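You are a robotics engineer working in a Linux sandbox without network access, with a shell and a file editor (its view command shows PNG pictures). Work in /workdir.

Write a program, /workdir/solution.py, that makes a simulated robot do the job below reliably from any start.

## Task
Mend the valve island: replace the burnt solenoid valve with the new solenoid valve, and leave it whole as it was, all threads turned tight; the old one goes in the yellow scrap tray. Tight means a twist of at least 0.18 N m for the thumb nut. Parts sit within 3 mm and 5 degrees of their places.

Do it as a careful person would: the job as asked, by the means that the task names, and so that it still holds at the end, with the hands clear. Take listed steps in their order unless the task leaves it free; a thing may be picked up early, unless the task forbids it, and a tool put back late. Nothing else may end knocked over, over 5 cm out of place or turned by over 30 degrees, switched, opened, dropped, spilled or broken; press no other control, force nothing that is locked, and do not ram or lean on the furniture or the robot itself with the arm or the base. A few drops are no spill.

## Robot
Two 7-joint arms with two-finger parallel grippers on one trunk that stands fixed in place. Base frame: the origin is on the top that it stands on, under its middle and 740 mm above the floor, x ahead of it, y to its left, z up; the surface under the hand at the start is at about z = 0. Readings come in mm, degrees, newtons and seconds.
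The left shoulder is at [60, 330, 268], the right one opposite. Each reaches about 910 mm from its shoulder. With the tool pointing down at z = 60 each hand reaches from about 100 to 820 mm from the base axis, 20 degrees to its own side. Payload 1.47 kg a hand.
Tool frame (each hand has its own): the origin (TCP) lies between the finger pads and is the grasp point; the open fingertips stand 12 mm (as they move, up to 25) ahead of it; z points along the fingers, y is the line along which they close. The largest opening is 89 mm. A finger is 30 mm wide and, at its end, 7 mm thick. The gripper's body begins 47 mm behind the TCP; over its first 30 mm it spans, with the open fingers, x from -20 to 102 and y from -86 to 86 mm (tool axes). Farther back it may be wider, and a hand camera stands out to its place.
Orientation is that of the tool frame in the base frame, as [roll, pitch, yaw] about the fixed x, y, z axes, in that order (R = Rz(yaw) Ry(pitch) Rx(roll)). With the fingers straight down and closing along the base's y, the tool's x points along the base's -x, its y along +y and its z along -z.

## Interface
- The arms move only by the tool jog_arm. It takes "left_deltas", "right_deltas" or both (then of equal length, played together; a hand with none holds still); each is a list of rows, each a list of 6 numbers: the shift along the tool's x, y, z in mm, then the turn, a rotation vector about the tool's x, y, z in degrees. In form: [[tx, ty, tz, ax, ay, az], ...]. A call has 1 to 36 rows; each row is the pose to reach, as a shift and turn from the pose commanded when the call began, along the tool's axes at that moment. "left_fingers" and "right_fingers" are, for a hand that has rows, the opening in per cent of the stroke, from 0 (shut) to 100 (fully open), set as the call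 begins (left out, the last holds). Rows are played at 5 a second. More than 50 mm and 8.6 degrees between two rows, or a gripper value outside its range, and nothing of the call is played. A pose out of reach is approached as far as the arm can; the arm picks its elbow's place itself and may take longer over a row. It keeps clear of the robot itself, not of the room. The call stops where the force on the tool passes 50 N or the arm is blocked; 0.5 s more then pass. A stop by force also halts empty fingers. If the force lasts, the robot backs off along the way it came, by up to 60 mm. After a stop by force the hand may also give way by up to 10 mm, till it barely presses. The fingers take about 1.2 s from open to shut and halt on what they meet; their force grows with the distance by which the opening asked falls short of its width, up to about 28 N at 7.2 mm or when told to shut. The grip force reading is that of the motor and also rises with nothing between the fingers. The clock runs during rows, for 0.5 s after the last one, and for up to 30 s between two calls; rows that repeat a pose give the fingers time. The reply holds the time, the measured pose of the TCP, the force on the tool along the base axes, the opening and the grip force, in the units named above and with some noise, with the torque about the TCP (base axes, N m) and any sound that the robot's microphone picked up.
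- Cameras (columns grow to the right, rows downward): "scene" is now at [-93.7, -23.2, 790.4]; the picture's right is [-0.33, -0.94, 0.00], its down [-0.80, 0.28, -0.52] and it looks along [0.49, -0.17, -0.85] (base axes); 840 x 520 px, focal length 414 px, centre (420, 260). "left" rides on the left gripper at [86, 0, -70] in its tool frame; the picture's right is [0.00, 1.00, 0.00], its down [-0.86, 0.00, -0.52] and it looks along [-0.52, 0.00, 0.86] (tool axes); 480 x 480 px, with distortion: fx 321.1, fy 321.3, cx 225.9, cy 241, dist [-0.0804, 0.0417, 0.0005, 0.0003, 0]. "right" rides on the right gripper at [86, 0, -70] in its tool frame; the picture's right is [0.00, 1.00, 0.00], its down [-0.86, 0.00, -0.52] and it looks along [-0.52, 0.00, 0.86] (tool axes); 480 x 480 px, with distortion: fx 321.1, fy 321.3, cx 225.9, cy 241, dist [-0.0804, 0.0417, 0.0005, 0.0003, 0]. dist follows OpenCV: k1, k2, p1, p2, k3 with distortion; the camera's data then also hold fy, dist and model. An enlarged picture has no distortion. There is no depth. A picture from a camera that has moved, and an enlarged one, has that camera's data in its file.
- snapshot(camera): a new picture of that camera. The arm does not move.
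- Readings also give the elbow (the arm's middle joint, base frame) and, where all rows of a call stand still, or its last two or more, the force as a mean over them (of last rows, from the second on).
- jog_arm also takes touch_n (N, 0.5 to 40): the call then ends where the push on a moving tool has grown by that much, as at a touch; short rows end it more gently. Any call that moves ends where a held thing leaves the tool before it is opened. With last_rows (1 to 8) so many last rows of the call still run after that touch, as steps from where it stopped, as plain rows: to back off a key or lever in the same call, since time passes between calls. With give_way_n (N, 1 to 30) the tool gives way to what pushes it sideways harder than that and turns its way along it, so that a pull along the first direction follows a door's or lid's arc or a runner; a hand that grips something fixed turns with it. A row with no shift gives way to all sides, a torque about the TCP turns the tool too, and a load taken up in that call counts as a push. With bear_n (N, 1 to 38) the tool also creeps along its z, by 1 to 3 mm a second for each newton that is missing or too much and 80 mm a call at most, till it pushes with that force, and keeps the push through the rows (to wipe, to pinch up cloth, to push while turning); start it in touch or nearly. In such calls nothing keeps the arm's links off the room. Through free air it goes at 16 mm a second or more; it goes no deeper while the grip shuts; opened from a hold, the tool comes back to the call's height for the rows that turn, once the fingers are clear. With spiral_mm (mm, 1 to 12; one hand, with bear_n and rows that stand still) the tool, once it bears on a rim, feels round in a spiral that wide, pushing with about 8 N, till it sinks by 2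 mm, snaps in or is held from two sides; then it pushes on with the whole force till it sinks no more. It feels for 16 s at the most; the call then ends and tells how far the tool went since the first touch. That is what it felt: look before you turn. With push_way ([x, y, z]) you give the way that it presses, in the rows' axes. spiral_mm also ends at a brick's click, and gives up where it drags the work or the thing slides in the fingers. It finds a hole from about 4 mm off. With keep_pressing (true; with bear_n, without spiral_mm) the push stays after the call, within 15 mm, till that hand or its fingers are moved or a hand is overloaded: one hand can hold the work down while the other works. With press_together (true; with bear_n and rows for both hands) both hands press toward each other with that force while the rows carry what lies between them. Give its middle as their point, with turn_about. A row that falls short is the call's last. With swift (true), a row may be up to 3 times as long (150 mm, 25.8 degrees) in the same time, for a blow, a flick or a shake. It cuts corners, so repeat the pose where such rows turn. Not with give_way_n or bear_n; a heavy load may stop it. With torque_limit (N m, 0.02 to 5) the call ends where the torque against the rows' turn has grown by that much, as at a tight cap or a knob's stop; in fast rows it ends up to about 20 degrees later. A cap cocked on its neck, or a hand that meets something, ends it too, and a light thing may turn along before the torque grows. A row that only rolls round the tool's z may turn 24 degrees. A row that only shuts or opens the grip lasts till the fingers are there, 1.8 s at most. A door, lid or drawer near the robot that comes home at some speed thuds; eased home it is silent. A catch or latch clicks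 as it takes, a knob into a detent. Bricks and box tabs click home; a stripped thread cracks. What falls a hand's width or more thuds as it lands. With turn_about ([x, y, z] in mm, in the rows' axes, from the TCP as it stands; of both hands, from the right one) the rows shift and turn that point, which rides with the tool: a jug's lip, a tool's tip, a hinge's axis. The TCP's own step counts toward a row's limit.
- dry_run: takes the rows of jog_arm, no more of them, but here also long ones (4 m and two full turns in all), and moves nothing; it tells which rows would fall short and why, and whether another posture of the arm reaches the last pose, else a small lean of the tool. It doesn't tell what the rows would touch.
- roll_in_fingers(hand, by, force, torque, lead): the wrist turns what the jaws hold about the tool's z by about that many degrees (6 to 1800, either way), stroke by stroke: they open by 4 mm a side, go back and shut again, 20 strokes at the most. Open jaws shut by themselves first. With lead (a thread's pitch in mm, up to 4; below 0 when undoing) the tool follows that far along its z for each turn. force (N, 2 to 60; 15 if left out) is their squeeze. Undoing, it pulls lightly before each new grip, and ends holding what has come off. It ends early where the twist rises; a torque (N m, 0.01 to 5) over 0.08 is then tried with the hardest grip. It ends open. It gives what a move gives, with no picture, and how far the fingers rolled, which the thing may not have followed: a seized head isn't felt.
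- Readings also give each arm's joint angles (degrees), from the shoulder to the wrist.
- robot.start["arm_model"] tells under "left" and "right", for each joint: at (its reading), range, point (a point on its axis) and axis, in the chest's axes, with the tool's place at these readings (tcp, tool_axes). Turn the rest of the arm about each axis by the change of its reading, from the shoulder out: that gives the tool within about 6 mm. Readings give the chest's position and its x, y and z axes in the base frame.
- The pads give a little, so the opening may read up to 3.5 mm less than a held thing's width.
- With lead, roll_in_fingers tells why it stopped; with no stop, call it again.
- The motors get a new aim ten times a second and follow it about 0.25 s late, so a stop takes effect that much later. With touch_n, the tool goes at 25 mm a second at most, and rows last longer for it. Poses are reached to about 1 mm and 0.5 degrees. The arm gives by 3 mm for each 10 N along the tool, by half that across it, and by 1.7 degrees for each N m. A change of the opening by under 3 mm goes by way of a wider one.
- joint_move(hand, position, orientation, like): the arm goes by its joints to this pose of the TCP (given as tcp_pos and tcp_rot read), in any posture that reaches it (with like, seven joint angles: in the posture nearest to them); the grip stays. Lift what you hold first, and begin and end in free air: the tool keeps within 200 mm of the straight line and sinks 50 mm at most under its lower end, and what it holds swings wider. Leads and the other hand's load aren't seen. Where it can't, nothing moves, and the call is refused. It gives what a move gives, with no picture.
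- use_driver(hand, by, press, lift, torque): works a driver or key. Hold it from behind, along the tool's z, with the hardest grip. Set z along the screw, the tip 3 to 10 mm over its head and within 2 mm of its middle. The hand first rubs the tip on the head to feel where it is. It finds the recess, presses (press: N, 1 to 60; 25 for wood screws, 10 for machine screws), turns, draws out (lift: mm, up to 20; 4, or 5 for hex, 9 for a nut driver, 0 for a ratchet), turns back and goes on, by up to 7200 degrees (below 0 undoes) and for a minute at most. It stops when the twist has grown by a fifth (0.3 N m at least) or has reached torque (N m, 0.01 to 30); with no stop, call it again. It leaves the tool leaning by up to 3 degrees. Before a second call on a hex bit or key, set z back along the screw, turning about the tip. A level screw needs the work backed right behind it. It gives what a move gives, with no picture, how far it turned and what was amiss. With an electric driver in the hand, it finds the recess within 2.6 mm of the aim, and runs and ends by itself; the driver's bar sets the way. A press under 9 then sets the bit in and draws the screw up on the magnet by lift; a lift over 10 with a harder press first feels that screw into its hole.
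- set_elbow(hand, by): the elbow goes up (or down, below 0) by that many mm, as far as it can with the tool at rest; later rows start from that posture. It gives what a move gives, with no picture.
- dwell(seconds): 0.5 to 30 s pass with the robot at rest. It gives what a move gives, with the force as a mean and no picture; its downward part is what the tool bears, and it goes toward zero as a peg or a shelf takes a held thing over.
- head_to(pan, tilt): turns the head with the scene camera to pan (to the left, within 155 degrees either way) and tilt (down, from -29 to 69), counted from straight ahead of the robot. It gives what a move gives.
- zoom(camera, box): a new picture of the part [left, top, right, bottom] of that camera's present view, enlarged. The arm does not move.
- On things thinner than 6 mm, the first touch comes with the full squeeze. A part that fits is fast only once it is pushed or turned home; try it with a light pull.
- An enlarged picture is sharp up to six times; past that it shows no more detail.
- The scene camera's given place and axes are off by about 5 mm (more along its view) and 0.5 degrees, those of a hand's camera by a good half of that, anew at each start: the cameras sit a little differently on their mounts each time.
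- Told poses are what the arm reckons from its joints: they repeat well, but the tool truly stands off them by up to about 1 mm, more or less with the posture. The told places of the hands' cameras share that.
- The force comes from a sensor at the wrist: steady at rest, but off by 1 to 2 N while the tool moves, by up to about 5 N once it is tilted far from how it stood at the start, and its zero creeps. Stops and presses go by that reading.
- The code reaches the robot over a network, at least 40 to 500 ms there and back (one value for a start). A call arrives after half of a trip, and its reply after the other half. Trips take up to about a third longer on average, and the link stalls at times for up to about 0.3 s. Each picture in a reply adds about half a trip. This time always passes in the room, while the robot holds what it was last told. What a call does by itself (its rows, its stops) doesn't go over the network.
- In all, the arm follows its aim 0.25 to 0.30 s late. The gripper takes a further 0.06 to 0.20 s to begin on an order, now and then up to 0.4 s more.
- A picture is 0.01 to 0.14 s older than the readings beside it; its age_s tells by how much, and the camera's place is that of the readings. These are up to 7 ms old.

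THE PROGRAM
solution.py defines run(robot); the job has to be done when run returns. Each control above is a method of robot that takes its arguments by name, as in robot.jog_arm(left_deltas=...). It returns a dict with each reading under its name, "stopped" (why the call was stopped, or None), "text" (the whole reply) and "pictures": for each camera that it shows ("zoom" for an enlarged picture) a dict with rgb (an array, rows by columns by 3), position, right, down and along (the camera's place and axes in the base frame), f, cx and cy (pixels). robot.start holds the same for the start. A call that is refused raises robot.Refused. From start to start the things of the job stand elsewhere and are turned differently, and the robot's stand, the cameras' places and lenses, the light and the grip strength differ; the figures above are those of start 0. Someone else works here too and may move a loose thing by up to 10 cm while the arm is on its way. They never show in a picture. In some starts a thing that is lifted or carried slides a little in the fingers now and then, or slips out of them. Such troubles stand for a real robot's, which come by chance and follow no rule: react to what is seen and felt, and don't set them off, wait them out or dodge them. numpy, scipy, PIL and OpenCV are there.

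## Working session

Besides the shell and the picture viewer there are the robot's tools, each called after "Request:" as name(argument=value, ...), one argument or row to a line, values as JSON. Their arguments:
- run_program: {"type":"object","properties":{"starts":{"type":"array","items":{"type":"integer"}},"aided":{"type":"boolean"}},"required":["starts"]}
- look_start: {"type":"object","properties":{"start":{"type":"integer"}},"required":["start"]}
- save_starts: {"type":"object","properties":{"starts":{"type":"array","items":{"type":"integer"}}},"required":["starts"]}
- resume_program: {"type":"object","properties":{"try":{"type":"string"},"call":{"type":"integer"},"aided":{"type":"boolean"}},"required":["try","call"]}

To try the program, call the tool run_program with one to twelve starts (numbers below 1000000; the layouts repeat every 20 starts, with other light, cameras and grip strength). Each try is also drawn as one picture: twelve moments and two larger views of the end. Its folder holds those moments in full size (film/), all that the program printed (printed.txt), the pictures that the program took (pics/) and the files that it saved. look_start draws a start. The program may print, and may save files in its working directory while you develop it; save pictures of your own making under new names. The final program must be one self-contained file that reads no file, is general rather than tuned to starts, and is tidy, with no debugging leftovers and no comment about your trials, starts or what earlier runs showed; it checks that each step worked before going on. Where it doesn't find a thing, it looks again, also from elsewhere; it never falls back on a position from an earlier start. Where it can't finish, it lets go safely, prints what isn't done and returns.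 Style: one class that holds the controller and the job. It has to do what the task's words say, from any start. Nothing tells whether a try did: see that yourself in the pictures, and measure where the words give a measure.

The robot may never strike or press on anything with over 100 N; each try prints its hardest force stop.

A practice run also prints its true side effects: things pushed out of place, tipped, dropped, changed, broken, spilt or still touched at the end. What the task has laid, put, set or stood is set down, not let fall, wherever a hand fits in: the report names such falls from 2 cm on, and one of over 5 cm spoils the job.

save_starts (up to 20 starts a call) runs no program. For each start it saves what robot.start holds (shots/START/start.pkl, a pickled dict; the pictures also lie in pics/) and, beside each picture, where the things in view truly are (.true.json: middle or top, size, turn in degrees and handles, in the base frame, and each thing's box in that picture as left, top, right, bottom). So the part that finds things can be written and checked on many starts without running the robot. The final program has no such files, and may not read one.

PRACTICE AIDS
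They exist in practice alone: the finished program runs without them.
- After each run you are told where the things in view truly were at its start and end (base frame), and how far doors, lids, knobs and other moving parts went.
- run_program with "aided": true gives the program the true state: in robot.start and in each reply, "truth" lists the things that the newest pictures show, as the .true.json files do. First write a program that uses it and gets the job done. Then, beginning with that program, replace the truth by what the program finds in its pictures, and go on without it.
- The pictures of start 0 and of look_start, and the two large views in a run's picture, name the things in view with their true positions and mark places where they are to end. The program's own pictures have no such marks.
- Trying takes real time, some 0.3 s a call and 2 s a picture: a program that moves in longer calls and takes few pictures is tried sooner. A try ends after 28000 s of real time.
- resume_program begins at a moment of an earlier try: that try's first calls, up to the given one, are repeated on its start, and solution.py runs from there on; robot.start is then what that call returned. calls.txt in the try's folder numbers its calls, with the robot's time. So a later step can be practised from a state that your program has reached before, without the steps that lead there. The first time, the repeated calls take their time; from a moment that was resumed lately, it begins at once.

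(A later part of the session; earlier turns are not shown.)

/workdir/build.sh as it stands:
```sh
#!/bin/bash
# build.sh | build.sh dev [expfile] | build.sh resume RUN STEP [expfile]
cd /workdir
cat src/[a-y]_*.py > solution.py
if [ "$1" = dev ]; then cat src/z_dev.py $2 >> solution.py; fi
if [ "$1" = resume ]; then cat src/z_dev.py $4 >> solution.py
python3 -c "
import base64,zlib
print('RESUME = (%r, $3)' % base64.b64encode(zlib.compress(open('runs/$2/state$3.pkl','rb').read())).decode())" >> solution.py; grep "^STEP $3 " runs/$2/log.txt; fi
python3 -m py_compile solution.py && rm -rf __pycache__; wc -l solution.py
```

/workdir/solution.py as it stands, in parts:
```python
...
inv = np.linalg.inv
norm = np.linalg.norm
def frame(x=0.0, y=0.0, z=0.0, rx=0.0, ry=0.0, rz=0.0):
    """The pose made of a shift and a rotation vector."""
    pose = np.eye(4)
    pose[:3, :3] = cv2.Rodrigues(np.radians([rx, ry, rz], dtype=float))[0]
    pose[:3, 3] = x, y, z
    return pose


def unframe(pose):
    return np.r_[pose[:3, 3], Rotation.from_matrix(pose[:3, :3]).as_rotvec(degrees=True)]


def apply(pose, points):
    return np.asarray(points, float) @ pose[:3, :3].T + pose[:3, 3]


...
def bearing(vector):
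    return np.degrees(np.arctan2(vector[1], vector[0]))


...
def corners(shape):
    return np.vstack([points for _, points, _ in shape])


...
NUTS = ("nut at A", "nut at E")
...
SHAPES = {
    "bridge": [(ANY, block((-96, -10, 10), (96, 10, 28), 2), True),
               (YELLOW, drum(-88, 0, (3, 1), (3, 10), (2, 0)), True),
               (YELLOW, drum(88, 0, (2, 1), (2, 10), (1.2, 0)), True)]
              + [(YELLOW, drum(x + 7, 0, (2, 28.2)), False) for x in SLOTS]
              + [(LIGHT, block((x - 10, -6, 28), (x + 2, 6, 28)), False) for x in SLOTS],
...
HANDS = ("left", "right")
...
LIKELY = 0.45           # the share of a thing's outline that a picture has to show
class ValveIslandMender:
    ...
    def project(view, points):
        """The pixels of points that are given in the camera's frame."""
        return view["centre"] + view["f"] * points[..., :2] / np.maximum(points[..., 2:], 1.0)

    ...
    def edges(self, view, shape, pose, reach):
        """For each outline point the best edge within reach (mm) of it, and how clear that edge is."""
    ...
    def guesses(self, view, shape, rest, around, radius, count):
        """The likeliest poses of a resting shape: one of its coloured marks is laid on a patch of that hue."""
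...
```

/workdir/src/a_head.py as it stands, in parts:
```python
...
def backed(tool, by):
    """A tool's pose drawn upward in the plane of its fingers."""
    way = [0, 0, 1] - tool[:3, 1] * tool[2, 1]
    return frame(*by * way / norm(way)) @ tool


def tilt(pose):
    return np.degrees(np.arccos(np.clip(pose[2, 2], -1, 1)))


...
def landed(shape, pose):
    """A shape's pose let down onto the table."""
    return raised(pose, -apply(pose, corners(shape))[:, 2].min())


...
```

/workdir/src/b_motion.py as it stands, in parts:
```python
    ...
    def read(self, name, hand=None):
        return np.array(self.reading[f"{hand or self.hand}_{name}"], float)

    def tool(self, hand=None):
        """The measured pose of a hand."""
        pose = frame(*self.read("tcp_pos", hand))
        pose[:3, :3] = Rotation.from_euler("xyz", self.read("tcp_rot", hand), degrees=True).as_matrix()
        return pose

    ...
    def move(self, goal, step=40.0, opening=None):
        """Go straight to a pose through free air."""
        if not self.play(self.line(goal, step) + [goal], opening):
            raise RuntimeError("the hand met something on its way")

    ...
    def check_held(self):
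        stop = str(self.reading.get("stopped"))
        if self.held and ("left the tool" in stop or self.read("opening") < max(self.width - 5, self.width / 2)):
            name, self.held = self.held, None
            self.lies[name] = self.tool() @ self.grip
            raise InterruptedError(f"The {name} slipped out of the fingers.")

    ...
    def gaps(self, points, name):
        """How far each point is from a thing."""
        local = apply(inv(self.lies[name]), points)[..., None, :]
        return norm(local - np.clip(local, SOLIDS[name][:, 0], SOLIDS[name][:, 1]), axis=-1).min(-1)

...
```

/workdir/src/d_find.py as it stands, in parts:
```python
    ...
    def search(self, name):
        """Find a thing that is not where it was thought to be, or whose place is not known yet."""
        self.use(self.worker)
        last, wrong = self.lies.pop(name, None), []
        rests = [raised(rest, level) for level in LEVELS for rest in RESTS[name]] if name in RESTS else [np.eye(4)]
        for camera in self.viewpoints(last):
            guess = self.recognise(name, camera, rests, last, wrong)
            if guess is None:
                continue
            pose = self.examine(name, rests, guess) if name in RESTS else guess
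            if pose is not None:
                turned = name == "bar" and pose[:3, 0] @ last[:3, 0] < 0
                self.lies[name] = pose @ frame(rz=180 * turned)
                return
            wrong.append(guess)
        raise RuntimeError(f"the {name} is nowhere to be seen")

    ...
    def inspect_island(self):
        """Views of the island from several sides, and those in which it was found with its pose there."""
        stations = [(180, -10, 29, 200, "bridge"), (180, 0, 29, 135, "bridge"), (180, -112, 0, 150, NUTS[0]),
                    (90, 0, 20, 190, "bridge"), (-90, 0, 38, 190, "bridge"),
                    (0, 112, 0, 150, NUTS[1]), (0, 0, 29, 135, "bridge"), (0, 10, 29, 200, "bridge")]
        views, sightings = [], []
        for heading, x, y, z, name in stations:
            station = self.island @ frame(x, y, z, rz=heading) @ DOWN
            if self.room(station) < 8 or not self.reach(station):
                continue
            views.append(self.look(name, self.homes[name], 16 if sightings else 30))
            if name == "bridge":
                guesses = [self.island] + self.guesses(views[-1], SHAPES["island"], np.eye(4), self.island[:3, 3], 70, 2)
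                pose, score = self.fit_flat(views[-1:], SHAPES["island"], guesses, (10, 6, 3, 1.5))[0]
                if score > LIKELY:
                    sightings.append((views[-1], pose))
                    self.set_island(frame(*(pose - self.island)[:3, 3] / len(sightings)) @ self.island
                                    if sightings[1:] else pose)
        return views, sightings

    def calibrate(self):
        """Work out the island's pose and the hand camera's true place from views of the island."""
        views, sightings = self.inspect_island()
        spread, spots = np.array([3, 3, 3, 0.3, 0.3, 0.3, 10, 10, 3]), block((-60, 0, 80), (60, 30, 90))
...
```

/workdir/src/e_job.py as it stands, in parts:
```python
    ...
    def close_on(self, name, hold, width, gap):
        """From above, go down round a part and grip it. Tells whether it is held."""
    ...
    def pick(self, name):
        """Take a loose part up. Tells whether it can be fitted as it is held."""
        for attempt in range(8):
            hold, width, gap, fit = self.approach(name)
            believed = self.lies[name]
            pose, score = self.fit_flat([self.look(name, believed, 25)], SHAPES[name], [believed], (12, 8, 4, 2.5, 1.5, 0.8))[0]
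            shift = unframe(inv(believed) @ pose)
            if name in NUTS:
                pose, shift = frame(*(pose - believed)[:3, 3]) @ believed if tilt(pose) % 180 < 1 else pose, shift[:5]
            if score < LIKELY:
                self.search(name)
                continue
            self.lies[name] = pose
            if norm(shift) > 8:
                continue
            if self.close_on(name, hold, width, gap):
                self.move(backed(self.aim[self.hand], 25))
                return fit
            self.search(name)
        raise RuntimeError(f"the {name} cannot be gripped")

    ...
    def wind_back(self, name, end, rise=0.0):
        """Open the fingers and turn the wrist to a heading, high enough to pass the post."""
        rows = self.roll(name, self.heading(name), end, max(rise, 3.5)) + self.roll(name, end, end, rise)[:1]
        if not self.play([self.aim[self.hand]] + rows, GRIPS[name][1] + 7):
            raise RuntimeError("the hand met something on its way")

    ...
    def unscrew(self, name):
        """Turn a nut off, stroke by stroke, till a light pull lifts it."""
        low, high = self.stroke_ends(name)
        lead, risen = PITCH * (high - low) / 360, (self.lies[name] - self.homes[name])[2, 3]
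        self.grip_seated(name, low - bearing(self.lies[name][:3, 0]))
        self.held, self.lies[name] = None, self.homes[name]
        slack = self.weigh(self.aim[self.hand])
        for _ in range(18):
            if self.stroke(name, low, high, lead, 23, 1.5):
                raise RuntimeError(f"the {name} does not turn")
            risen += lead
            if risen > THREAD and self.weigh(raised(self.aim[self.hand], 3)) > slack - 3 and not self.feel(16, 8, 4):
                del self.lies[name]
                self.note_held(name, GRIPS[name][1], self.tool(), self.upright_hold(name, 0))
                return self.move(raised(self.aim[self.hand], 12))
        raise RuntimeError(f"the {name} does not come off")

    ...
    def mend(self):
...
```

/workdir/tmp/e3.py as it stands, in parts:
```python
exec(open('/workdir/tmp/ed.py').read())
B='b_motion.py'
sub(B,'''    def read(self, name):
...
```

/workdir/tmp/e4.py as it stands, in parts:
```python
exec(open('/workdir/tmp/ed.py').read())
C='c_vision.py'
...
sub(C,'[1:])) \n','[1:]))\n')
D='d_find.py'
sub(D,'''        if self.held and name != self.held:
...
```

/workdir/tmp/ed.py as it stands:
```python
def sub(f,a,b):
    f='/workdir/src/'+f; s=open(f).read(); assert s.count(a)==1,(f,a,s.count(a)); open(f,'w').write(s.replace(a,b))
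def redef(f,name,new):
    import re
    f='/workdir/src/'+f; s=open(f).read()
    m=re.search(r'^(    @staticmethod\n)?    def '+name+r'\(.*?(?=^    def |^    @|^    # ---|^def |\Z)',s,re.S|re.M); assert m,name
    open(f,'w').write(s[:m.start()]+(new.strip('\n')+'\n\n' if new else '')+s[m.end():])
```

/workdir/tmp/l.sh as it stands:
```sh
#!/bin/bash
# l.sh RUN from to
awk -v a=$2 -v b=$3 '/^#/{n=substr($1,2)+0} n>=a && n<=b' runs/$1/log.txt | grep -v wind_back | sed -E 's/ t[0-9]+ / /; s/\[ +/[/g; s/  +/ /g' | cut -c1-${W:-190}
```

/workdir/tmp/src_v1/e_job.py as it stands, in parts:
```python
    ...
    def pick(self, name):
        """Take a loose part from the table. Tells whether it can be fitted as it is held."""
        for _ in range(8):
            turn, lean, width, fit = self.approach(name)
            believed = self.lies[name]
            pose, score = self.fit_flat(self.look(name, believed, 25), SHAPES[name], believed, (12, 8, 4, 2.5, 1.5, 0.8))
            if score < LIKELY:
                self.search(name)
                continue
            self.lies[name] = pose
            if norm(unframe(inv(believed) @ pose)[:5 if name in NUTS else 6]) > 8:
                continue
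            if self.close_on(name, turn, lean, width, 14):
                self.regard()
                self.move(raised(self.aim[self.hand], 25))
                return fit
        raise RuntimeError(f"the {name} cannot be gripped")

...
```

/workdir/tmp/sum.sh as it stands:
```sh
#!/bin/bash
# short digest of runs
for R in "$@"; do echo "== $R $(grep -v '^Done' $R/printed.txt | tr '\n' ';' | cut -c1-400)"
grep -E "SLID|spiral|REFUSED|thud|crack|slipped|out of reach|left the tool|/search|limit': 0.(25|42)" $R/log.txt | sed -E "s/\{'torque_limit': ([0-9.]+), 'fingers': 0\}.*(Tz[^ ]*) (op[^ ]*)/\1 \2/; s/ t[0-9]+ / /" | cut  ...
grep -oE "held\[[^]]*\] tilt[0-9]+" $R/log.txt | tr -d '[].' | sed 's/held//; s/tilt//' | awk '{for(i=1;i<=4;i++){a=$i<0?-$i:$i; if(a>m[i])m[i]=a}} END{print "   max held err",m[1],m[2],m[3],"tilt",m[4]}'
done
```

```bash
cd /workdir && cat > tmp/e1.py <<'E'
exec(open('/workdir/tmp/ed.py').read())
sub('e_job.py','''            shift = unframe(inv(believed) @ pose)
            if name in NUTS:
                pose, shift = frame(*(pose - believed)[:3, 3]) @ believed if tilt(pose) % 180 < 1 else pose, shift[:5]
            if score < LIKELY:
                self.search(name)
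                continue
            self.lies[name] = pose
            if norm(shift) > 8:
                continue
            if self.close_on(name, hold, width, gap):
                self.move(backed(self.aim[self.hand], 25))
                return fit
            self.search(name)
''','''            if score > LIKELY:
                self.lies[name] = pose
                if norm(apply(pose, corners(SHAPES[name])) - apply(believed, corners(SHAPES[name])), axis=1).max() > 9:
                    continue
                if self.close_on(name, hold, width, gap):
                    self.move(backed(self.aim[self.hand], 25))
                    return fit
            self.search(name)
''')
sub('e_job.py','for attempt in range(8):\n            hold, width','for _ in range(8):\n            hold, width')
sub('b_motion.py','self.lies[name] = self.tool() @ self.grip\n            raise','self.lies[name] = landed(SHAPES[name], self.tool() @ self.grip)\n            raise')
sub('d_find.py','last, wrong = self.lies.pop(name, None), []','last, wrong = self.lies.get(name), []')
sub('e_job.py','''        self.held, self.lies[name] = None, self.homes[name]
        slack = self.weigh''','''        self.held, self.lies[name] = None, self.homes[name]
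        self.wind_back(name, low)
        slack = self.weigh''')
E
python3 tmp/e1.py
cat > src/z_dev.py <<'E'


# ================= development wrapper (not part of the final program)
import pickle, re, sys, time, traceback
np.set_printoptions(precision=2, suppress=True, linewidth=200)
TRUE = {"bridge": "contact bridge", "bar": "clamp bar", "new valve": "new solenoid valve", "burnt valve": "burnt solenoid valve",
        NUTS[0]: "thumb nut", NUTS[1]: "thumb nut", "tray": "scrap tray", "island": "clamp bar"}
QUIET = ("<module>", "run", "mend", "<lambda>", "play", "carry", "run_path", "_run_module_code", "_run_code", "_run_module_as_main", "go", "<genexpr>", "call", "<listcomp>")


class Dev(ValveIslandMender):
    n = 0
    def __init__(s, robot):
        s.log = open("log.txt", "w", buffering=1); s.last_pic = None; s.k = 0; s.mute = 0; s.cpu = time.process_time()
        super().__init__(robot)
    def loc(s, pose):
        u = inv(s.island) @ pose
        return f"{u[:3, 3].round(1)} h{bearing(u[:3, 0]):.1f} t{np.degrees(np.arccos(min(1, abs(u[2, 2])))):.1f}"
    def part(s, pose):
        u = inv(s.island) @ pose
        return f"{u[:3, 3].round(1)} x{u[:3, 0].round(2)} z{u[:3, 2].round(2)}"
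    def call(s, control, **a):
        who = "/".join(dict.fromkeys(f.name for f in traceback.extract_stack()[:-1] if f.name not in QUIET))
        s.n += 1
        cpu = time.process_time() - s.cpu
        if cpu > 3: s.log.write(f"     cpu {cpu:.1f}\n")
        try:
            r = super().call(control, **a)
        except Exception as e:
            s.log.write(f"#{s.n} {who} {control} REFUSED {e}\n"); s.cpu = time.process_time(); raise
        if control in ("zoom", "snapshot"):
            p = dict(next(iter(r["pictures"].values()))); c = a["camera"]
            p.update(tool=s.tool(c) if c in HANDS else None, opening=s.reading.get(c + "_opening"), mount=s.mount[c], truth=r.get("truth"),
                     lies=dict(s.lies), held=s.held, grip=s.grip, island=s.island)
            s.last_pic = p; s.k = 0
            ok, p2 = cv2.imencode(".png", p["rgb"]); pickle.dump({**p, "rgb": p2}, open(f"v{s.n:03d}.pkl", "wb"))
            s.log.write(f"#{s.n} {who} {c} {a.get('box')}\n")
        else:
            extra = " | ".join(l for l in r["text"].split("\n") if l and not l.startswith(("left_", "right_", "clock", "chest", "head", "truth")) and "allow a turn" not in l)
            extra = re.sub(r"stopped in row (\d+) \([a-z]+ hand\): the (force|torque)[^|]*", r"STOP\1 \2 ", extra)
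            tr = [t for t in r.get("truth") or [] if t["name"] == TRUE.get(s.held)]
            if tr and s.held:
                c = corners(SHAPES[s.held]); mid = apply(s.tool() @ s.grip, (c.min(0) + c.max(0)) / 2)
                t = min(tr, key=lambda t: norm(t["centre"] - mid)); extra = f"held{(s.tool()[:3, :3].T @ (t['centre'] - mid)).round(0)} tilt{t['tilt']} " + extra
            if "stroke" in who and "torque_limit" in a:
                extra += " yaw " + str([t["yaw"] for t in r.get("truth") or [] if t["name"] == "thumb nut" and norm(t["centre"][:2] - s.tool()[:2, 3]) < 20]) + f" grip {s.read('grip_force')}"
            o = {k.split("_")[-1] if "fingers" in k else k: (round(v, 2) if isinstance(v, float) else v) for k, v in a.items() if "deltas" not in k and k not in ("position", "orientation", "like", "hand", "push_way")}
            s.log.write(f"#{s.n} t{r['clock']:.0f} {who} {s.hand[0]} {o or ''} {s.loc(s.tool())} F{(s.island[:3, :3].T @ s.read('ft_force')).round(1)} Tz{s.read('ft_torque')[2]} op{s.read('opening')} {extra[:170]}\n")
        s.cpu = time.process_time()
        return r
    def note(s, view, shape, guess, pose, score, kind):
        if s.mute: return
        name = next((k for k, v in SHAPES.items() if v is shape), "?")
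        t = [t for t in (s.last_pic or {}).get("truth") or [] if t["name"] == TRUE.get(name)]
        c = corners(shape); mid = apply(pose, (c.min(0) + c.max(0)) / 2) if name != "island" else apply(pose, [0, 0, 69])
        err = ""
        if t:
            t = min(t, key=lambda t: norm(mid - t["centre"])); err = f" err{(s.island[:3, :3].T @ (mid - t['centre'])).round(1)} truetilt{t['tilt']}"
        s.log.write(f"     {kind} {name} {score:.2f} d{unframe(inv(guess) @ pose).round(1)} at {s.part(pose)}{err}\n")
        s.k += 1
        if s.k == 1 or score > s.best:
            s.best = score
            im = s.last_pic["rgb"][:, :, ::-1].copy()
            e = s.edges(view, shape, pose, 1.2); px = s.project(view, apply(inv(view["camera"]) @ pose, e["places"]))
            for q, c, m in zip(px, e["clear"], e["miss"]):
                cv2.circle(im, (int(q[0] * 16), int(q[1] * 16)), 20, (0, 255, 0) if c > .5 and abs(m) < .64 else (255, 0, 255), -1, cv2.LINE_AA, 4)
            cv2.putText(im, f"{s.n} {name} {score:.2f}", (5, 20), 0, .6, (0, 0, 255), 2); cv2.imwrite(f"f{s.n:03d}.jpg", im)
    def muted(s, f, *a):
        s.mute += 1
        try: return f(*a)
        finally: s.mute -= 1
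    def fit_flat(s, views, shape, guesses, *a):
        r = s.muted(super().fit_flat, views, shape, guesses, *a); s.note(views[-1], shape, guesses[0], *r[0], "flat"); return r
    def fit_pose(s, views, shape, guess, *a):
        r = super().fit_pose(views, shape, guess, *a); s.note(views[-1], shape, guess, *r, "pose"); return r
    def identify(s, name, views, rests, guess, *a):
        r = s.muted(super().identify, name, views, rests, guess, *a); s.note(views[-1], SHAPES[name], guess, *r, f"ident{len(views)}"); return r
    def calibrate(s):
        super().calibrate(); s.log.write(f"     mount {unframe(s.mount[s.hand])} island {unframe(s.island)}\n")
    def approach(s, name):
        r = super().approach(name); s.log.write(f"     grasp {name} {s.hand} hold{r[0][:3, 3].round(1)} z{r[0][:3, 2].round(2)} y{r[0][:3, 1].round(2)} w{r[1]:.0f} gap{r[2]:.0f} fit {r[3]}\n"); return r
    def regard(s):
        g = s.grip; super().regard()
        s.log.write(f"     regard {s.held} {'SLID ' + str(unframe(s.grip @ inv(g))) if s.grip is not g else 'still'}\n")
    def search(s, name):
        super().search(name); s.log.write(f"     FOUND {name} {s.part(s.lies[name])}\n")
    SKIP = 0
    def steps(s):
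        def wrapped(i, step):
            def go():
                state = {k: v for k, v in s.__dict__.items() if k not in ("robot", "log", "last_pic", "reading", "cpu")}
                state["start"] = {k: v for k, v in s.robot.start.items() if k not in ("pictures", "truth")}
                state["was"] = {k: v for k, v in s.reading.items() if k not in ("pictures", "truth", "text")}
                pickle.dump(state, open(f"state{i}.pkl", "wb")); s.log.write(f"STEP {i} after call {s.n}\n")
                s.step = i
                try: step()
                except Exception:
                    s.log.write(traceback.format_exc()); raise
            return go
        return [(w, wrapped(i, f)) for i, (w, f) in enumerate(super().steps())][s.SKIP:]
    def resume(s, blob, skip):
        import base64, zlib
        state = pickle.loads(zlib.decompress(base64.b64decode(blob)))
        class Proxy:
            def __getattr__(p, k, r=s.robot): return getattr(r, k)
        s.robot = Proxy(); s.robot.start = state.pop("start"); s.reading = {**state.pop("was"), **s.reading}; s.__dict__.update(state); s.SKIP = skip


RESUME = None


def run(robot):
    if RESUME:
        robot.start.setdefault("pictures", {})
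    import builtins
    globals()["print"] = lambda *a: None if a[0] == "Done:" else builtins.print(*a)
    d = Dev(robot)
    if RESUME:
        d.resume(*RESUME)
    d.mend()
E
./build.sh dev && python3 -m pyflakes solution.py 2>&1 | head
```

```text
1427 solution.py
python3.13: No module named pyflakes
```

Request:
run_program(
  starts=[0,12,17,9],
  aided=true,
)

```text
start 0: the program ran to its end; ended at 23 s after 20 calls; force stops 0; side effects: none; picture: runs/023_start0/film.png
truly, at the start (base frame, mm): clamp bar middle [310.0, -143.0, 69.0], turned -45.0 degrees; solenoid valve middle [273.0, -89.0, 50.0], turned -45.0 degrees; solenoid valve middle [296.0, -112.0, 50.0], turned -45.0 degrees; solenoid valve middle [318.0, -134.0, 50.0], turned -45.0 degrees; new solenoid valve middle [271.0, 51.0, 25.0], turned -10.0 degrees; solenoid valve middle [363.0, -180.0, 50.0], turned -45.0 degrees; thumb nut middle [231.0, -64.0, 72.0], turned -45.0 degrees; thumb nut middle [389.0, -222.0, 72.0], turned -45.0 degrees; contact bridge middle [330.0, -122.0, 78.0], turned -45.0 degrees; burnt solenoid valve middle [341.0, -157.0, 50.0], turned -45.0 degrees; yellow scrap tray top [537.0, -340.0, 4.0], turned -45.0 degrees; leaflet middle [485.0, 79.0, 133.0], turned -44.0 degrees; scrap tray middle [537.0, -340.0, 15.0], turned -45.0 degrees; valve holder middle [134.0, 64.0, 8.0], turned -45.0 degrees
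truly, at the end (base frame, mm): clamp bar middle [310.0, -143.0, 69.0], turned -45.0 degrees; solenoid valve middle [273.0, -89.0, 50.0], turned -45.0 degrees; solenoid valve middle [296.0, -112.0, 50.0], turned -45.0 degrees; solenoid valve middle [318.0, -134.0, 50.0], turned -45.0 degrees; new solenoid valve middle [271.0, 51.0, 25.0], turned -10.0 degrees; solenoid valve middle [363.0, -180.0, 50.0], turned -45.0 degrees; thumb nut middle [231.0, -64.0, 72.0], turned -45.0 degrees; thumb nut middle [389.0, -222.0, 72.0], turned -45.0 degrees; contact bridge middle [330.0, -122.0, 78.0], turned -45.0 degrees; burnt solenoid valve middle [341.0, -157.0, 50.0], turned -45.0 degrees; yellow scrap tray top [537.0, -340.0, 4.0], turned -45.0 degrees
Stopped: the valve island is nowhere to be seen. Not done: look round; take the contact bridge off; take the nut at A off; take the nut at E off; take the clamp bar off; find the burnt valve; put the burnt valve in the tray; plug the new valve in; lay the clamp bar on; tighten the nut at A; tighten the nut at E; plug the contact bridge on.

start 12: the program ran to its end; ended at 19 s after 20 calls; force stops 0; side effects: none; picture: runs/023_start12/film.png
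truly, at the start (base frame, mm): clamp bar middle [317.0, 150.0, 69.0], turned -135.0 degrees; solenoid valve middle [370.0, 187.0, 50.0], turned -135.0 degrees; solenoid valve middle [348.0, 164.0, 50.0], turned -135.0 degrees; solenoid valve middle [325.0, 142.0, 50.0], turned -135.0 degrees; new solenoid valve middle [420.0, 329.0, 25.0], turned -49.0 degrees; solenoid valve middle [280.0, 96.0, 50.0], turned -135.0 degrees; thumb nut middle [396.0, 229.0, 72.0], turned -135.0 degrees; thumb nut middle [238.0, 71.0, 72.0], turned -135.0 degrees; contact bridge middle [337.0, 130.0, 78.0], turned -135.0 degrees; burnt solenoid valve middle [303.0, 119.0, 50.0], turned -135.0 degrees; yellow scrap tray top [120.0, -78.0, 4.0], turned -135.0 degrees; leaflet middle [564.0, 69.0, 133.0], turned -123.0 degrees; valve holder middle [523.0, 325.0, 8.0], turned -135.0 degrees; scrap tray middle [120.0, -78.0, 15.0], turned -135.0 degrees
truly, at the end (base frame, mm): clamp bar middle [317.0, 150.0, 69.0], turned -135.0 degrees; solenoid valve middle [370.0, 187.0, 50.0], turned -135.0 degrees; solenoid valve middle [348.0, 164.0, 50.0], turned -135.0 degrees; solenoid valve middle [325.0, 142.0, 50.0], turned -135.0 degrees; new solenoid valve middle [420.0, 329.0, 25.0], turned -49.0 degrees; solenoid valve middle [280.0, 96.0, 50.0], turned -135.0 degrees; thumb nut middle [396.0, 229.0, 72.0], turned -135.0 degrees; thumb nut middle [238.0, 71.0, 72.0], turned -135.0 degrees; contact bridge middle [337.0, 130.0, 78.0], turned -135.0 degrees; burnt solenoid valve middle [303.0, 119.0, 50.0], turned -135.0 degrees; yellow scrap tray top [120.0, -78.0, 4.0], turned -135.0 degrees
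Stopped: the valve island is nowhere to be seen. Not done: look round; take the contact bridge off; take the nut at A off; take the nut at E off; take the clamp bar off; find the burnt valve; put the burnt valve in the tray; plug the new valve in; lay the clamp bar on; tighten the nut at A; tighten the nut at E; plug the contact bridge on.

start 17: the program ran to its end; ended at 22 s after 20 calls; force stops 0; side effects: none; picture: runs/023_start17/film.png
truly, at the start (base frame, mm): clamp bar middle [345.0, -108.0, 69.0], turned -45.0 degrees; solenoid valve middle [308.0, -54.0, 50.0], turned -45.0 degrees; solenoid valve middle [331.0, -76.0, 50.0], turned -45.0 degrees; solenoid valve middle [354.0, -99.0, 50.0], turned -45.0 degrees; new solenoid valve middle [230.0, 38.0, 25.0], turned -61.0 degrees; solenoid valve middle [399.0, -144.0, 50.0], turned -45.0 degrees; thumb nut middle [266.0, -28.0, 72.0], turned -45.0 degrees; thumb nut middle [424.0, -187.0, 72.0], turned -45.0 degrees; contact bridge middle [366.0, -87.0, 78.0], turned -45.0 degrees; burnt solenoid valve middle [376.0, -122.0, 50.0], turned -45.0 degrees; yellow scrap tray top [573.0, -304.0, 4.0], turned -45.0 degrees; leaflet middle [560.0, 57.0, 133.0], turned -40.0 degrees; valve holder middle [170.0, 99.0, 8.0], turned -45.0 degrees; scrap tray middle [573.0, -304.0, 15.0], turned -45.0 degrees
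truly, at the end (base frame, mm): clamp bar middle [345.0, -108.0, 69.0], turned -45.0 degrees; solenoid valve middle [308.0, -54.0, 50.0], turned -45.0 degrees; solenoid valve middle [331.0, -76.0, 50.0], turned -45.0 degrees; solenoid valve middle [354.0, -99.0, 50.0], turned -45.0 degrees; new solenoid valve middle [230.0, 38.0, 25.0], turned -61.0 degrees; solenoid valve middle [399.0, -144.0, 50.0], turned -45.0 degrees; thumb nut middle [266.0, -28.0, 72.0], turned -45.0 degrees; thumb nut middle [424.0, -187.0, 72.0], turned -45.0 degrees; contact bridge middle [366.0, -87.0, 78.0], turned -45.0 degrees; burnt solenoid valve middle [376.0, -122.0, 50.0], turned -45.0 degrees; yellow scrap tray top [573.0, -304.0, 4.0], turned -45.0 degrees
Stopped: the valve island is nowhere to be seen. Not done: look round; take the contact bridge off; take the nut at A off; take the nut at E off; take the clamp bar off; find the burnt valve; put the burnt valve in the tray; plug the new valve in; lay the clamp bar on; tighten the nut at A; tighten the nut at E; plug the contact bridge on.

start 9: the program ran to its end; ended at 19 s after 20 calls; force stops 0; side effects: none; picture: runs/023_start9/film.png
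truly, at the start (base frame, mm): clamp bar middle [274.0, -108.0, 69.0], turned -45.0 degrees; solenoid valve middle [238.0, -54.0, 50.0], turned -45.0 degrees; solenoid valve middle [260.0, -76.0, 50.0], turned -45.0 degrees; solenoid valve middle [283.0, -99.0, 50.0], turned -45.0 degrees; new solenoid valve middle [35.0, 177.0, 25.0], turned 70.0 degrees; solenoid valve middle [328.0, -144.0, 50.0], turned -45.0 degrees; thumb nut middle [195.0, -28.0, 72.0], turned -45.0 degrees; thumb nut middle [354.0, -187.0, 72.0], turned -45.0 degrees; contact bridge middle [295.0, -87.0, 78.0], turned -45.0 degrees; burnt solenoid valve middle [305.0, -122.0, 50.0], turned -45.0 degrees; yellow scrap tray top [502.0, -304.0, 4.0], turned -45.0 degrees; leaflet middle [468.0, 69.0, 133.0], turned -41.0 degrees; scrap tray middle [502.0, -304.0, 15.0], turned -45.0 degrees
truly, at the end (base frame, mm): clamp bar middle [274.0, -108.0, 69.0], turned -45.0 degrees; solenoid valve middle [238.0, -54.0, 50.0], turned -45.0 degrees; solenoid valve middle [260.0, -76.0, 50.0], turned -45.0 degrees; solenoid valve middle [283.0, -99.0, 50.0], turned -45.0 degrees; solenoid valve middle [328.0, -144.0, 50.0], turned -45.0 degrees; thumb nut middle [195.0, -28.0, 72.0], turned -45.0 degrees; thumb nut middle [354.0, -187.0, 72.0], turned -45.0 degrees; contact bridge middle [295.0, -87.0, 78.0], turned -45.0 degrees; burnt solenoid valve middle [305.0, -122.0, 50.0], turned -45.0 degrees; yellow scrap tray top [502.0, -304.0, 4.0], turned -45.0 degrees
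Stopped: the valve island is nowhere to be seen. Not done: look round; take the contact bridge off; take the nut at A off; take the nut at E off; take the clamp bar off; find the burnt valve; put the burnt valve in the tray; plug the new valve in; lay the clamp bar on; tighten the nut at A; tighten the nut at E; plug the contact bridge on.
```

```bash
cd /workdir && cat > tmp/e1.py <<'E'
exec(open('/workdir/tmp/ed.py').read())
redef('d_find.py','plausible','''
    def plausible(self, name, pose):
        """Whether a thing can lie so: where no other one is, and on the table or on another."""
        points = apply(pose, corners(SHAPES[name]))
        others = [other for other in self.lies if other != name]
        borne = name == "island" or points[:, 2].min() < 6 or any(self.gaps(points, other).min() < 20 for other in others)
        return borne and all(self.gaps(points.mean(0), other) > 3 for other in others)
''')
E
python3 tmp/e1.py; ./build.sh dev
```

```text
1427 solution.py
```

Request:
run_program(
  starts=[0],
  aided=true,
)

```text
start 0: the program ran to its end; ended at 603 s after 275 calls; force stops 0; side effects: none; picture: runs/024_start0/film.png
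truly, at the start (base frame, mm): clamp bar middle [310.0, -143.0, 69.0], turned -45.0 degrees; solenoid valve middle [273.0, -89.0, 50.0], turned -45.0 degrees; solenoid valve middle [296.0, -112.0, 50.0], turned -45.0 degrees; solenoid valve middle [318.0, -134.0, 50.0], turned -45.0 degrees; new solenoid valve middle [271.0, 51.0, 25.0], turned -10.0 degrees; solenoid valve middle [363.0, -180.0, 50.0], turned -45.0 degrees; thumb nut middle [231.0, -64.0, 72.0], turned -45.0 degrees; thumb nut middle [389.0, -222.0, 72.0], turned -45.0 degrees; contact bridge middle [330.0, -122.0, 78.0], turned -45.0 degrees; burnt solenoid valve middle [341.0, -157.0, 50.0], turned -45.0 degrees; yellow scrap tray top [537.0, -340.0, 4.0], turned -45.0 degrees; leaflet middle [485.0, 79.0, 133.0], turned -44.0 degrees; scrap tray middle [537.0, -340.0, 15.0], turned -45.0 degrees; valve holder middle [134.0, 64.0, 8.0], turned -45.0 degrees
truly, at the end (base frame, mm): clamp bar middle [309.0, -142.0, 69.0], turned -45.0 degrees; solenoid valve middle [273.0, -89.0, 50.0], turned -45.0 degrees; solenoid valve middle [296.0, -112.0, 50.0], turned -45.0 degrees; solenoid valve middle [318.0, -134.0, 50.0], turned -45.0 degrees; new solenoid valve middle [341.0, -157.0, 50.0], turned -45.0 degrees; solenoid valve middle [363.0, -180.0, 50.0], turned -45.0 degrees; thumb nut middle [231.0, -64.0, 72.0], turned -61.0 degrees; thumb nut middle [389.0, -222.0, 72.0], turned -21.0 degrees; contact bridge middle [330.0, -123.0, 79.0], turned -45.0 degrees; burnt solenoid valve middle [538.0, -339.0, 29.0], turned 135.0 degrees; yellow scrap tray top [537.0, -340.0, 4.0], turned -45.0 degrees; leaflet middle [485.0, 79.0, 133.0], turned -44.0 degrees; valve holder middle [134.0, 64.0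, 8.0], turned -45.0 degrees; scrap tray middle [537.0, -340.0, 15.0], turned -45.0 degrees
```

```bash
cd /workdir && tmp/sum.sh runs/024_start0; grep -E "cpu|^STEP|flat|pose|ident|grasp" runs/024_start0/log.txt | sed -E 's/\[ +/[/g; s/  +/ /g' | cut -c1-175; W=200 tmp/l.sh 024_start0 1 400 | grep -E "limit" | sed -E 's/.*limit.: ([0-9.]+).*(Tz[^ ]*) (op[^ ]*)(.*)/\1 \2 \3 \4/' | tail -14
```

```text
== runs/024_start0 
#214 screw_on/stroke r 0.25 Tz-0.05 STOP6 torque  yaw [-52.0] grip 27.8
#216 screw_on/stroke r 0.42 Tz-0.04 STOP6 torque  yaw [-61.0] grip 28.1
#252 screw_on/stroke r 0.25 Tz-0.12 STOP13 torque  yaw [-11.0] grip 27.7
#254 screw_on/stroke r 0.42 Tz-0.04 STOP17 torque  yaw [-21.0] grip 27.7
   max held err 1 1 1 tilt 1
STEP 0 after call 0
 ident1 island 0.93 d[-0.6 0.4 0. 0. 0. 0.8] at [305.1 -144. 0. ] x[0.7 -0.72 0. ] z[0. 0. 1.] err[-4.9 -1. 0. ] truetilt0
 flat leaflet 0.86 d[6.7 -1.3 -0.7 0. -0.5 1.1] at [-33.3 188.5 0. ] x[1. 0.02 0. ] z[-0.01 0.45 0.89]
 ident1 new valve 0.83 d[-1. -2.7 -0. 0. 0. 171.4] at [-166.3 110.5 0. ] x[0.83 0.56 0. ] z[0. 0. 1.] err[-3. -1.3 -0.4] truetilt0
 ident1 tray 0.86 d[3.5 1. 0. 0. 0. -40.8] at [297.9 22.1 0. ] x[-1. -0.01 0. ] z[0. 0. 1.]
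 flat island 0.92 d[1.2 3.7 0. 0. 0. 1.1] at [1.2 3.7 0. ] x[1. 0.02 0. ] z[0. 0. 1.] err[-1.5 -0.4 0. ] truetilt0
 flat island 0.88 d[-0. 0.3 0. 0. 0. -0.1] at [-0. 0.3 0. ] x[1. -0. 0.] z[0. 0. 1.] err[-1.6 -0.1 0. ] truetilt0
 flat island 0.93 d[1.1 1.4 0. 0. 0. -0. ] at [1.1 1.4 0. ] x[1. -0. 0.] z[0. 0. 1.] err[-0.4 1.1 0. ] truetilt0
 flat island 0.91 d[1.2 -0.3 0. 0. 0. 0. ] at [1.2 -0.3 0. ] x[1. 0. 0.] z[0. 0. 1.] err[0. -0.1 0. ] truetilt0
 flat island 0.92 d[1.6 0.2 0. 0. 0. 0. ] at [1.6 0.2 0. ] x[1. 0. 0.] z[0. 0. 1.] err[0.7 0.3 0. ] truetilt0
STEP 1 after call 27
 pose bridge 0.92 d[-0.3 -0. -0.2 0. -0.2 0. ] at [-0.3 29.1 63.8] x[1. 0. 0.] z[-0. -0. 1.] err[-0.2 -0. -0.1] truetilt0
 pose bridge 0.92 d[0. -0. -0. 0. -0.1 0. ] at [-0.2 28.9 94.5] x[1. 0. 0.] z[-0. -0. 1.] err[-0.1 -0.2 -0.4] truetilt0
 pose bridge 0.92 d[0. -0. 0. -0. -0.1 0. ] at [-0.2 28.9 94.5] x[1. 0. 0.] z[-0. -0. 1.] err[-0.1 -0.2 -0.4] truetilt0
 pose bridge 0.91 d[0. -0. -0. 0. -0.1 0. ] at [19.1 -80.5 20. ] x[1. 0. 0.01] z[-0.01 -0. 1. ] err[0. 0. 0.1] truetilt0
 pose bridge 0.91 d[0. -0. -0. 0. -0. 0.] at [19.1 -80.5 20. ] x[1. 0. 0.01] z[-0.01 -0. 1. ] err[0. 0. 0.1] truetilt0
STEP 2 after call 42
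 pose nut at A 0.74 d[-0.4 0.3 -0.6 0.8 1.3 -0. ] at [-112.5 0.1 63.4] x[1. -0. -0.02] z[0.02 -0.02 1. ] err[-1.2 -0.1 -1.1] truetilt0
 pose nut at A 0.82 d[-1. -0. -0.4 0. 1.4 -0. ] at [-111.8 0.9 88.4] x[-0.53 -0.85 -0.03] z[-0.02 -0.02 1. ] err[0.6 0.7 -1.1] truetilt0
 pose nut at A 0.82 d[-0.2 -0. -0.1 -0. 0.8 -0. ] at [-140.2 -68.2 19.8] x[-0.7 -0.71 -0.04] z[-0.03 -0.03 1. ] err[0.4 1. -1.7] truetilt0
 pose nut at A 0.82 d[-0.4 -0. -0.3 -0. 1.3 -0. ] at [-140. -68. 19.7] x[-0.7 -0.71 -0.05] z[-0.03 -0.03 1. ] err[0.5 1.1 -1.8] truetilt0
STEP 3 after call 76
 pose nut at A 0.76 d[-0.2 0.6 -0.5 1.4 0.4 0. ] at [111.7 0.6 63.5] x[1. 0. -0.01] z[0.01 -0.02 1. ] err[-0.6 0.3 -1. ] truetilt0
 pose nut at A 0.56 d[-1. 0. -0.3 -0. 0.5 0. ] at [112.8 -0.4 88.2] x[-0.99 0.12 -0.01] z[-0.01 0. 1. ] err[0.4 -0.6 -1.3] truetilt0
 pose nut at A 0.76 d[-0.4 -0. -0.1 -0. 1. -0. ] at [188.5 -2.7 19.3] x[1. 0. -0.03] z[0.03 0. 1. ] err[-2.1 0.7 -1.2] truetilt0
 pose nut at A 0.75 d[-0.9 -0. -0.5 0. 1.9 -0. ] at [187.9 -2.7 18.9] x[1. 0. -0.04] z[0.04 0. 1. ] err[-2.6 0.6 -1.6] truetilt0
STEP 4 after call 113
 pose bar 0.57 d[0.6 -0.1 0.1 -0. -0.6 0. ] at [0.6 -0.4 58.1] x[1. 0. 0.01] z[-0.01 0. 1. ] err[-0.1 -0.5 0.1] truetilt0
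 pose bar 0.72 d[0.5 0.1 0.3 -0. 0.3 -0. ] at [1.1 0. 94.8] x[1. 0. 0.01] z[-0.01 -0. 1. ] err[0.4 -0. -0.2] truetilt0
 pose bar 0.75 d[2.3 0.1 1.7 0. -0. -0. ] at [2.9 0. 96.2] x[1. 0. 0.01] z[-0.01 -0. 1. ] err[2.2 -0. 1.2] truetilt0
 pose bar 0.75 d[0.3 -0.1 0.2 0. 0.3 0. ] at [149. -122.4 20.2] x[1. 0. 0.01] z[-0.01 -0. 1. ] err[0.5 -0.2 0.2] truetilt0
 pose bar 0.75 d[2.3 -0.1 1.7 0. -0. -0. ] at [151. -122.4 21.7] x[1. 0. 0.01] z[-0.01 -0. 1. ] err[2.4 -0.2 1.7] truetilt0
STEP 5 after call 129
 pose valve row 0.88 d[0. -0. 0. 0. 0. 0.] at [0. -0. 0.] x[1. 0. 0.] z[0. 0. 1.]
STEP 6 after call 131
 pose burnt valve 0.67 d[-0.6 -0.1 -0.2 0. 0.9 0. ] at [31.4 11.8 24.8] x[1. 0. -0.02] z[0.02 0. 1. ] err[-0.6 -0.3 -0.6] truetilt0
 pose burnt valve 0.90 d[0.8 -0.2 0.2 -0. -0.3 -0. ] at [32.2 11.3 95.5] x[1. 0. -0.01] z[0.01 0. 1. ] err[0.8 -0.1 0. ] truetilt0
 pose burnt valve 0.90 d[0.9 -0.2 0.3 -0. -0.3 0. ] at [32.3 11.3 95.5] x[1. 0. -0.01] z[0.01 0. 1. ] err[0.8 -0.1 0.1] truetilt0
 flat tray 0.82 d[-1.5 -3.8 0. 0. 0. 0.4] at [299.6 22.6 0. ] x[-1. -0. 0.] z[0. 0. 1.] err[-0.8 1.1 0. ] truetilt0
 pose burnt valve 0.78 d[0.6 -0.1 -0.2 -0. -0.7 -0. ] at [299.9 22.6 23.5] x[-1. -0. -0.] z[-0. -0. 1.] err[0.2 0.4 0.1] truetilt0
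 pose burnt valve 0.78 d[0.7 -0.1 -0.2 -0. -0.8 -0. ] at [299.8 22.6 23.5] x[-1. -0. -0.] z[-0. -0. 1.] err[0.1 0.4 0.1] truetilt0
STEP 7 after call 147
 grasp new valve right hold[0. 0. 39.5] z[0. -0. -1.] y[0. -1. 0.] w56 gap22 fit True
 flat new valve 0.92 d[-0.6 -2.9 0. 0. 0. 0.7] at [-163.9 109.6 0. ] x[0.83 0.56 0. ] z[0. 0. 1.] err[0.3 -0. -0.4] truetilt0
 pose new valve 0.69 d[-0.6 0.2 -0.5 0. 0.5 0. ] at [-164.3 109.2 -0.5] x[0.83 0.56 -0.01] z[0.01 0.01 1. ] err[-0.7 0.4 -0.9] truetilt0
 pose new valve 0.70 d[0.1 0.5 0.5 -0. 0.5 0. ] at [32.2 12. 95.8] x[1. 0. -0.02] z[0.02 -0.01 1. ] err[0.9 0.5 -0.6] truetilt0
 pose new valve 0.68 d[0.2 0.6 0.7 -0. 0.6 0. ] at [32.3 12.1 96. ] x[1. 0. -0.02] z[0.02 -0.01 1. ] err[1.1 0.6 -0.4] truetilt0
STEP 8 after call 166
 grasp bar right hold[0. 0. 33.] z[0. -0. -1.] y[0. -1. 0.] w12 gap22 fit True
 flat bar 0.90 d[1.4 -0. 0. 0. 0. -0.2] at [150. -121.7 0. ] x[1. -0. 0.] z[0. 0. 1.] err[0.9 -0.2 0. ] truetilt0
 pose bar 0.67 d[0.1 -0.1 0.1 -0. -0.4 0. ] at [150.1 -121.8 0.1] x[1. -0. 0.01] z[-0.01 0. 1. ] err[0.2 0.3 0.1] truetilt0
 pose bar 0.72 d[0.5 0.1 0.2 0. 0.1 -0. ] at [0.2 0.5 96.8] x[1. -0. 0.01] z[-0.01 0. 1. ] err[1. 0.5 0.8] truetilt0
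 pose bar 0.72 d[2.2 0.1 1.6 -0. -0.2 -0. ] at [1.9 0.6 98.1] x[1. -0. 0.01] z[-0.01 0. 1. ] err[2.6 0.5 2.1] truetilt0
STEP 9 after call 182
 grasp nut at A right hold[0. 0. 28.] z[0. -0. -1.] y[0. -1. 0.] w25 gap22 fit True
 flat nut at A 0.89 d[0.3 -0.5 0. 0. 0. 2.8] at [-141.4 -68.3 0. ] x[-0.67 -0.74 0. ] z[0. 0. 1.] err[0.1 0.3 -0.5] truetilt0
 pose nut at A 0.82 d[-0.3 -0.1 -0.6 0. 1.4 -0. ] at [-141.1 -68.1 -0.6] x[-0.67 -0.74 -0.03] z[-0.02 -0.02 1. ] err[0.3 0.4 -1.1] truetilt1
 pose nut at A 0.83 d[-0.6 -0. -0.4 0. 0.8 -0. ] at [-111.8 1.2 95. ] x[-0.52 -0.85 -0.04] z[-0.02 -0.03 1. ] err[0.6 0.9 -0.5] truetilt0
 pose nut at A 0.83 d[-1.1 -0. -0.8 0. 1.5 -0. ] at [-111.5 1.6 94.6] x[-0.52 -0.85 -0.05] z[-0.03 -0.04 1. ] err[0.8 1.2 -0.9] truetilt0
STEP 10 after call 217
 grasp nut at E right hold[0. 0. 28.] z[0. -0. -1.] y[0. -1. 0.] w25 gap22 fit True
 flat nut at A 0.89 d[0.8 -0. 0. 0. 0. 4.8] at [190.8 -2.2 0. ] x[1. 0.08 0. ] z[0. 0. 1.] err[-0. -0.2 -0.5] truetilt0
 pose nut at A 0.76 d[-0.8 0. -0.3 0. 1. -0. ] at [190. -2.2 -0.3] x[1. 0.08 -0.02] z[0.02 -0. 1. ] err[-0.7 -0.3 -0.8] truetilt0
 pose nut at A 0.58 d[-1. 0. -1. -0. 0.1 0. ] at [113.2 -0.3 94.6] x[-0.99 0.12 -0.02] z[-0.02 0. 1. ] err[0.7 -0.4 -1.9] truetilt1
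 pose nut at A 0.60 d[-1.6 0. -1.7 -0. 0.3 -0. ] at [113.8 -0.4 93.9] x[-0.99 0.12 -0.02] z[-0.02 0. 1. ] err[1.3 -0.5 -2.6] truetilt1
STEP 11 after call 255
 grasp bridge right hold[0. 0. 38.5] z[0. -0. -1.] y[0. -1. 0.] w20 gap22 fit True
 flat bridge 0.92 d[0.2 0. 0. 0. 0. -0.1] at [19.3 -80.2 0. ] x[1. -0. 0.] z[0. 0. 1.] err[0.3 0.4 0.1] truetilt0
 pose bridge 0.93 d[-0.5 0. -0.3 0. -0.2 -0. ] at [18.8 -80.5 -0.3] x[1. -0. 0.] z[-0. -0. 1.] err[-0.2 0. -0.2] truetilt0
 pose bridge 0.91 d[-0. 0. -0. -0. 0. -0.] at [-0.8 29.4 95.2] x[1. -0. 0.] z[-0. -0. 1.] err[-0.7 0.3 -0.7] truetilt0
 pose bridge 0.91 d[-0. 0. -0. -0. 0. -0.] at [-0.8 29.4 95.2] x[1. -0. 0.] z[-0. -0. 1.] err[-0.7 0.3 -0.7] truetilt0
0.1 Tz-0.06 op24.1  STOP14 torque yaw [-44.0] grip 27.9
0.25 Tz-0.05 op25.2  STOP6 torque yaw [-52.0] grip 27.8
0.42 Tz-0.04 op24.4  STOP6 torque yaw [-61.0] grip 28.1
0.1 Tz0.02 op24.4  yaw [127.0] grip 28.1
0.1 Tz0.02 op26.1  yaw [-119.0] grip 28.2
0.1 Tz0.01 op24.1  yaw [-6.0] grip 28.1
0.1 Tz0.02 op26.1  yaw [108.0] grip 27.8
0.1 Tz0.02 op24.1  yaw [-140.0] grip 28.1
0.1 Tz0.01 op26.1  yaw [-27.0] grip 28.1
0.1 Tz0.02 op24.1  yaw [85.0] grip 27.5
0.1 Tz0.03 op26.1  yaw [-161.0] grip 27.5
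0.1 Tz-0.11 op24.1  STOP13 torque yaw [-1.0] grip 27.6
0.25 Tz-0.12 op24.1  STOP13 torque yaw [-11.0] grip 27.7
0.42 Tz-0.04 op24.4  STOP17 torque yaw [-21.0] grip 27.7
```

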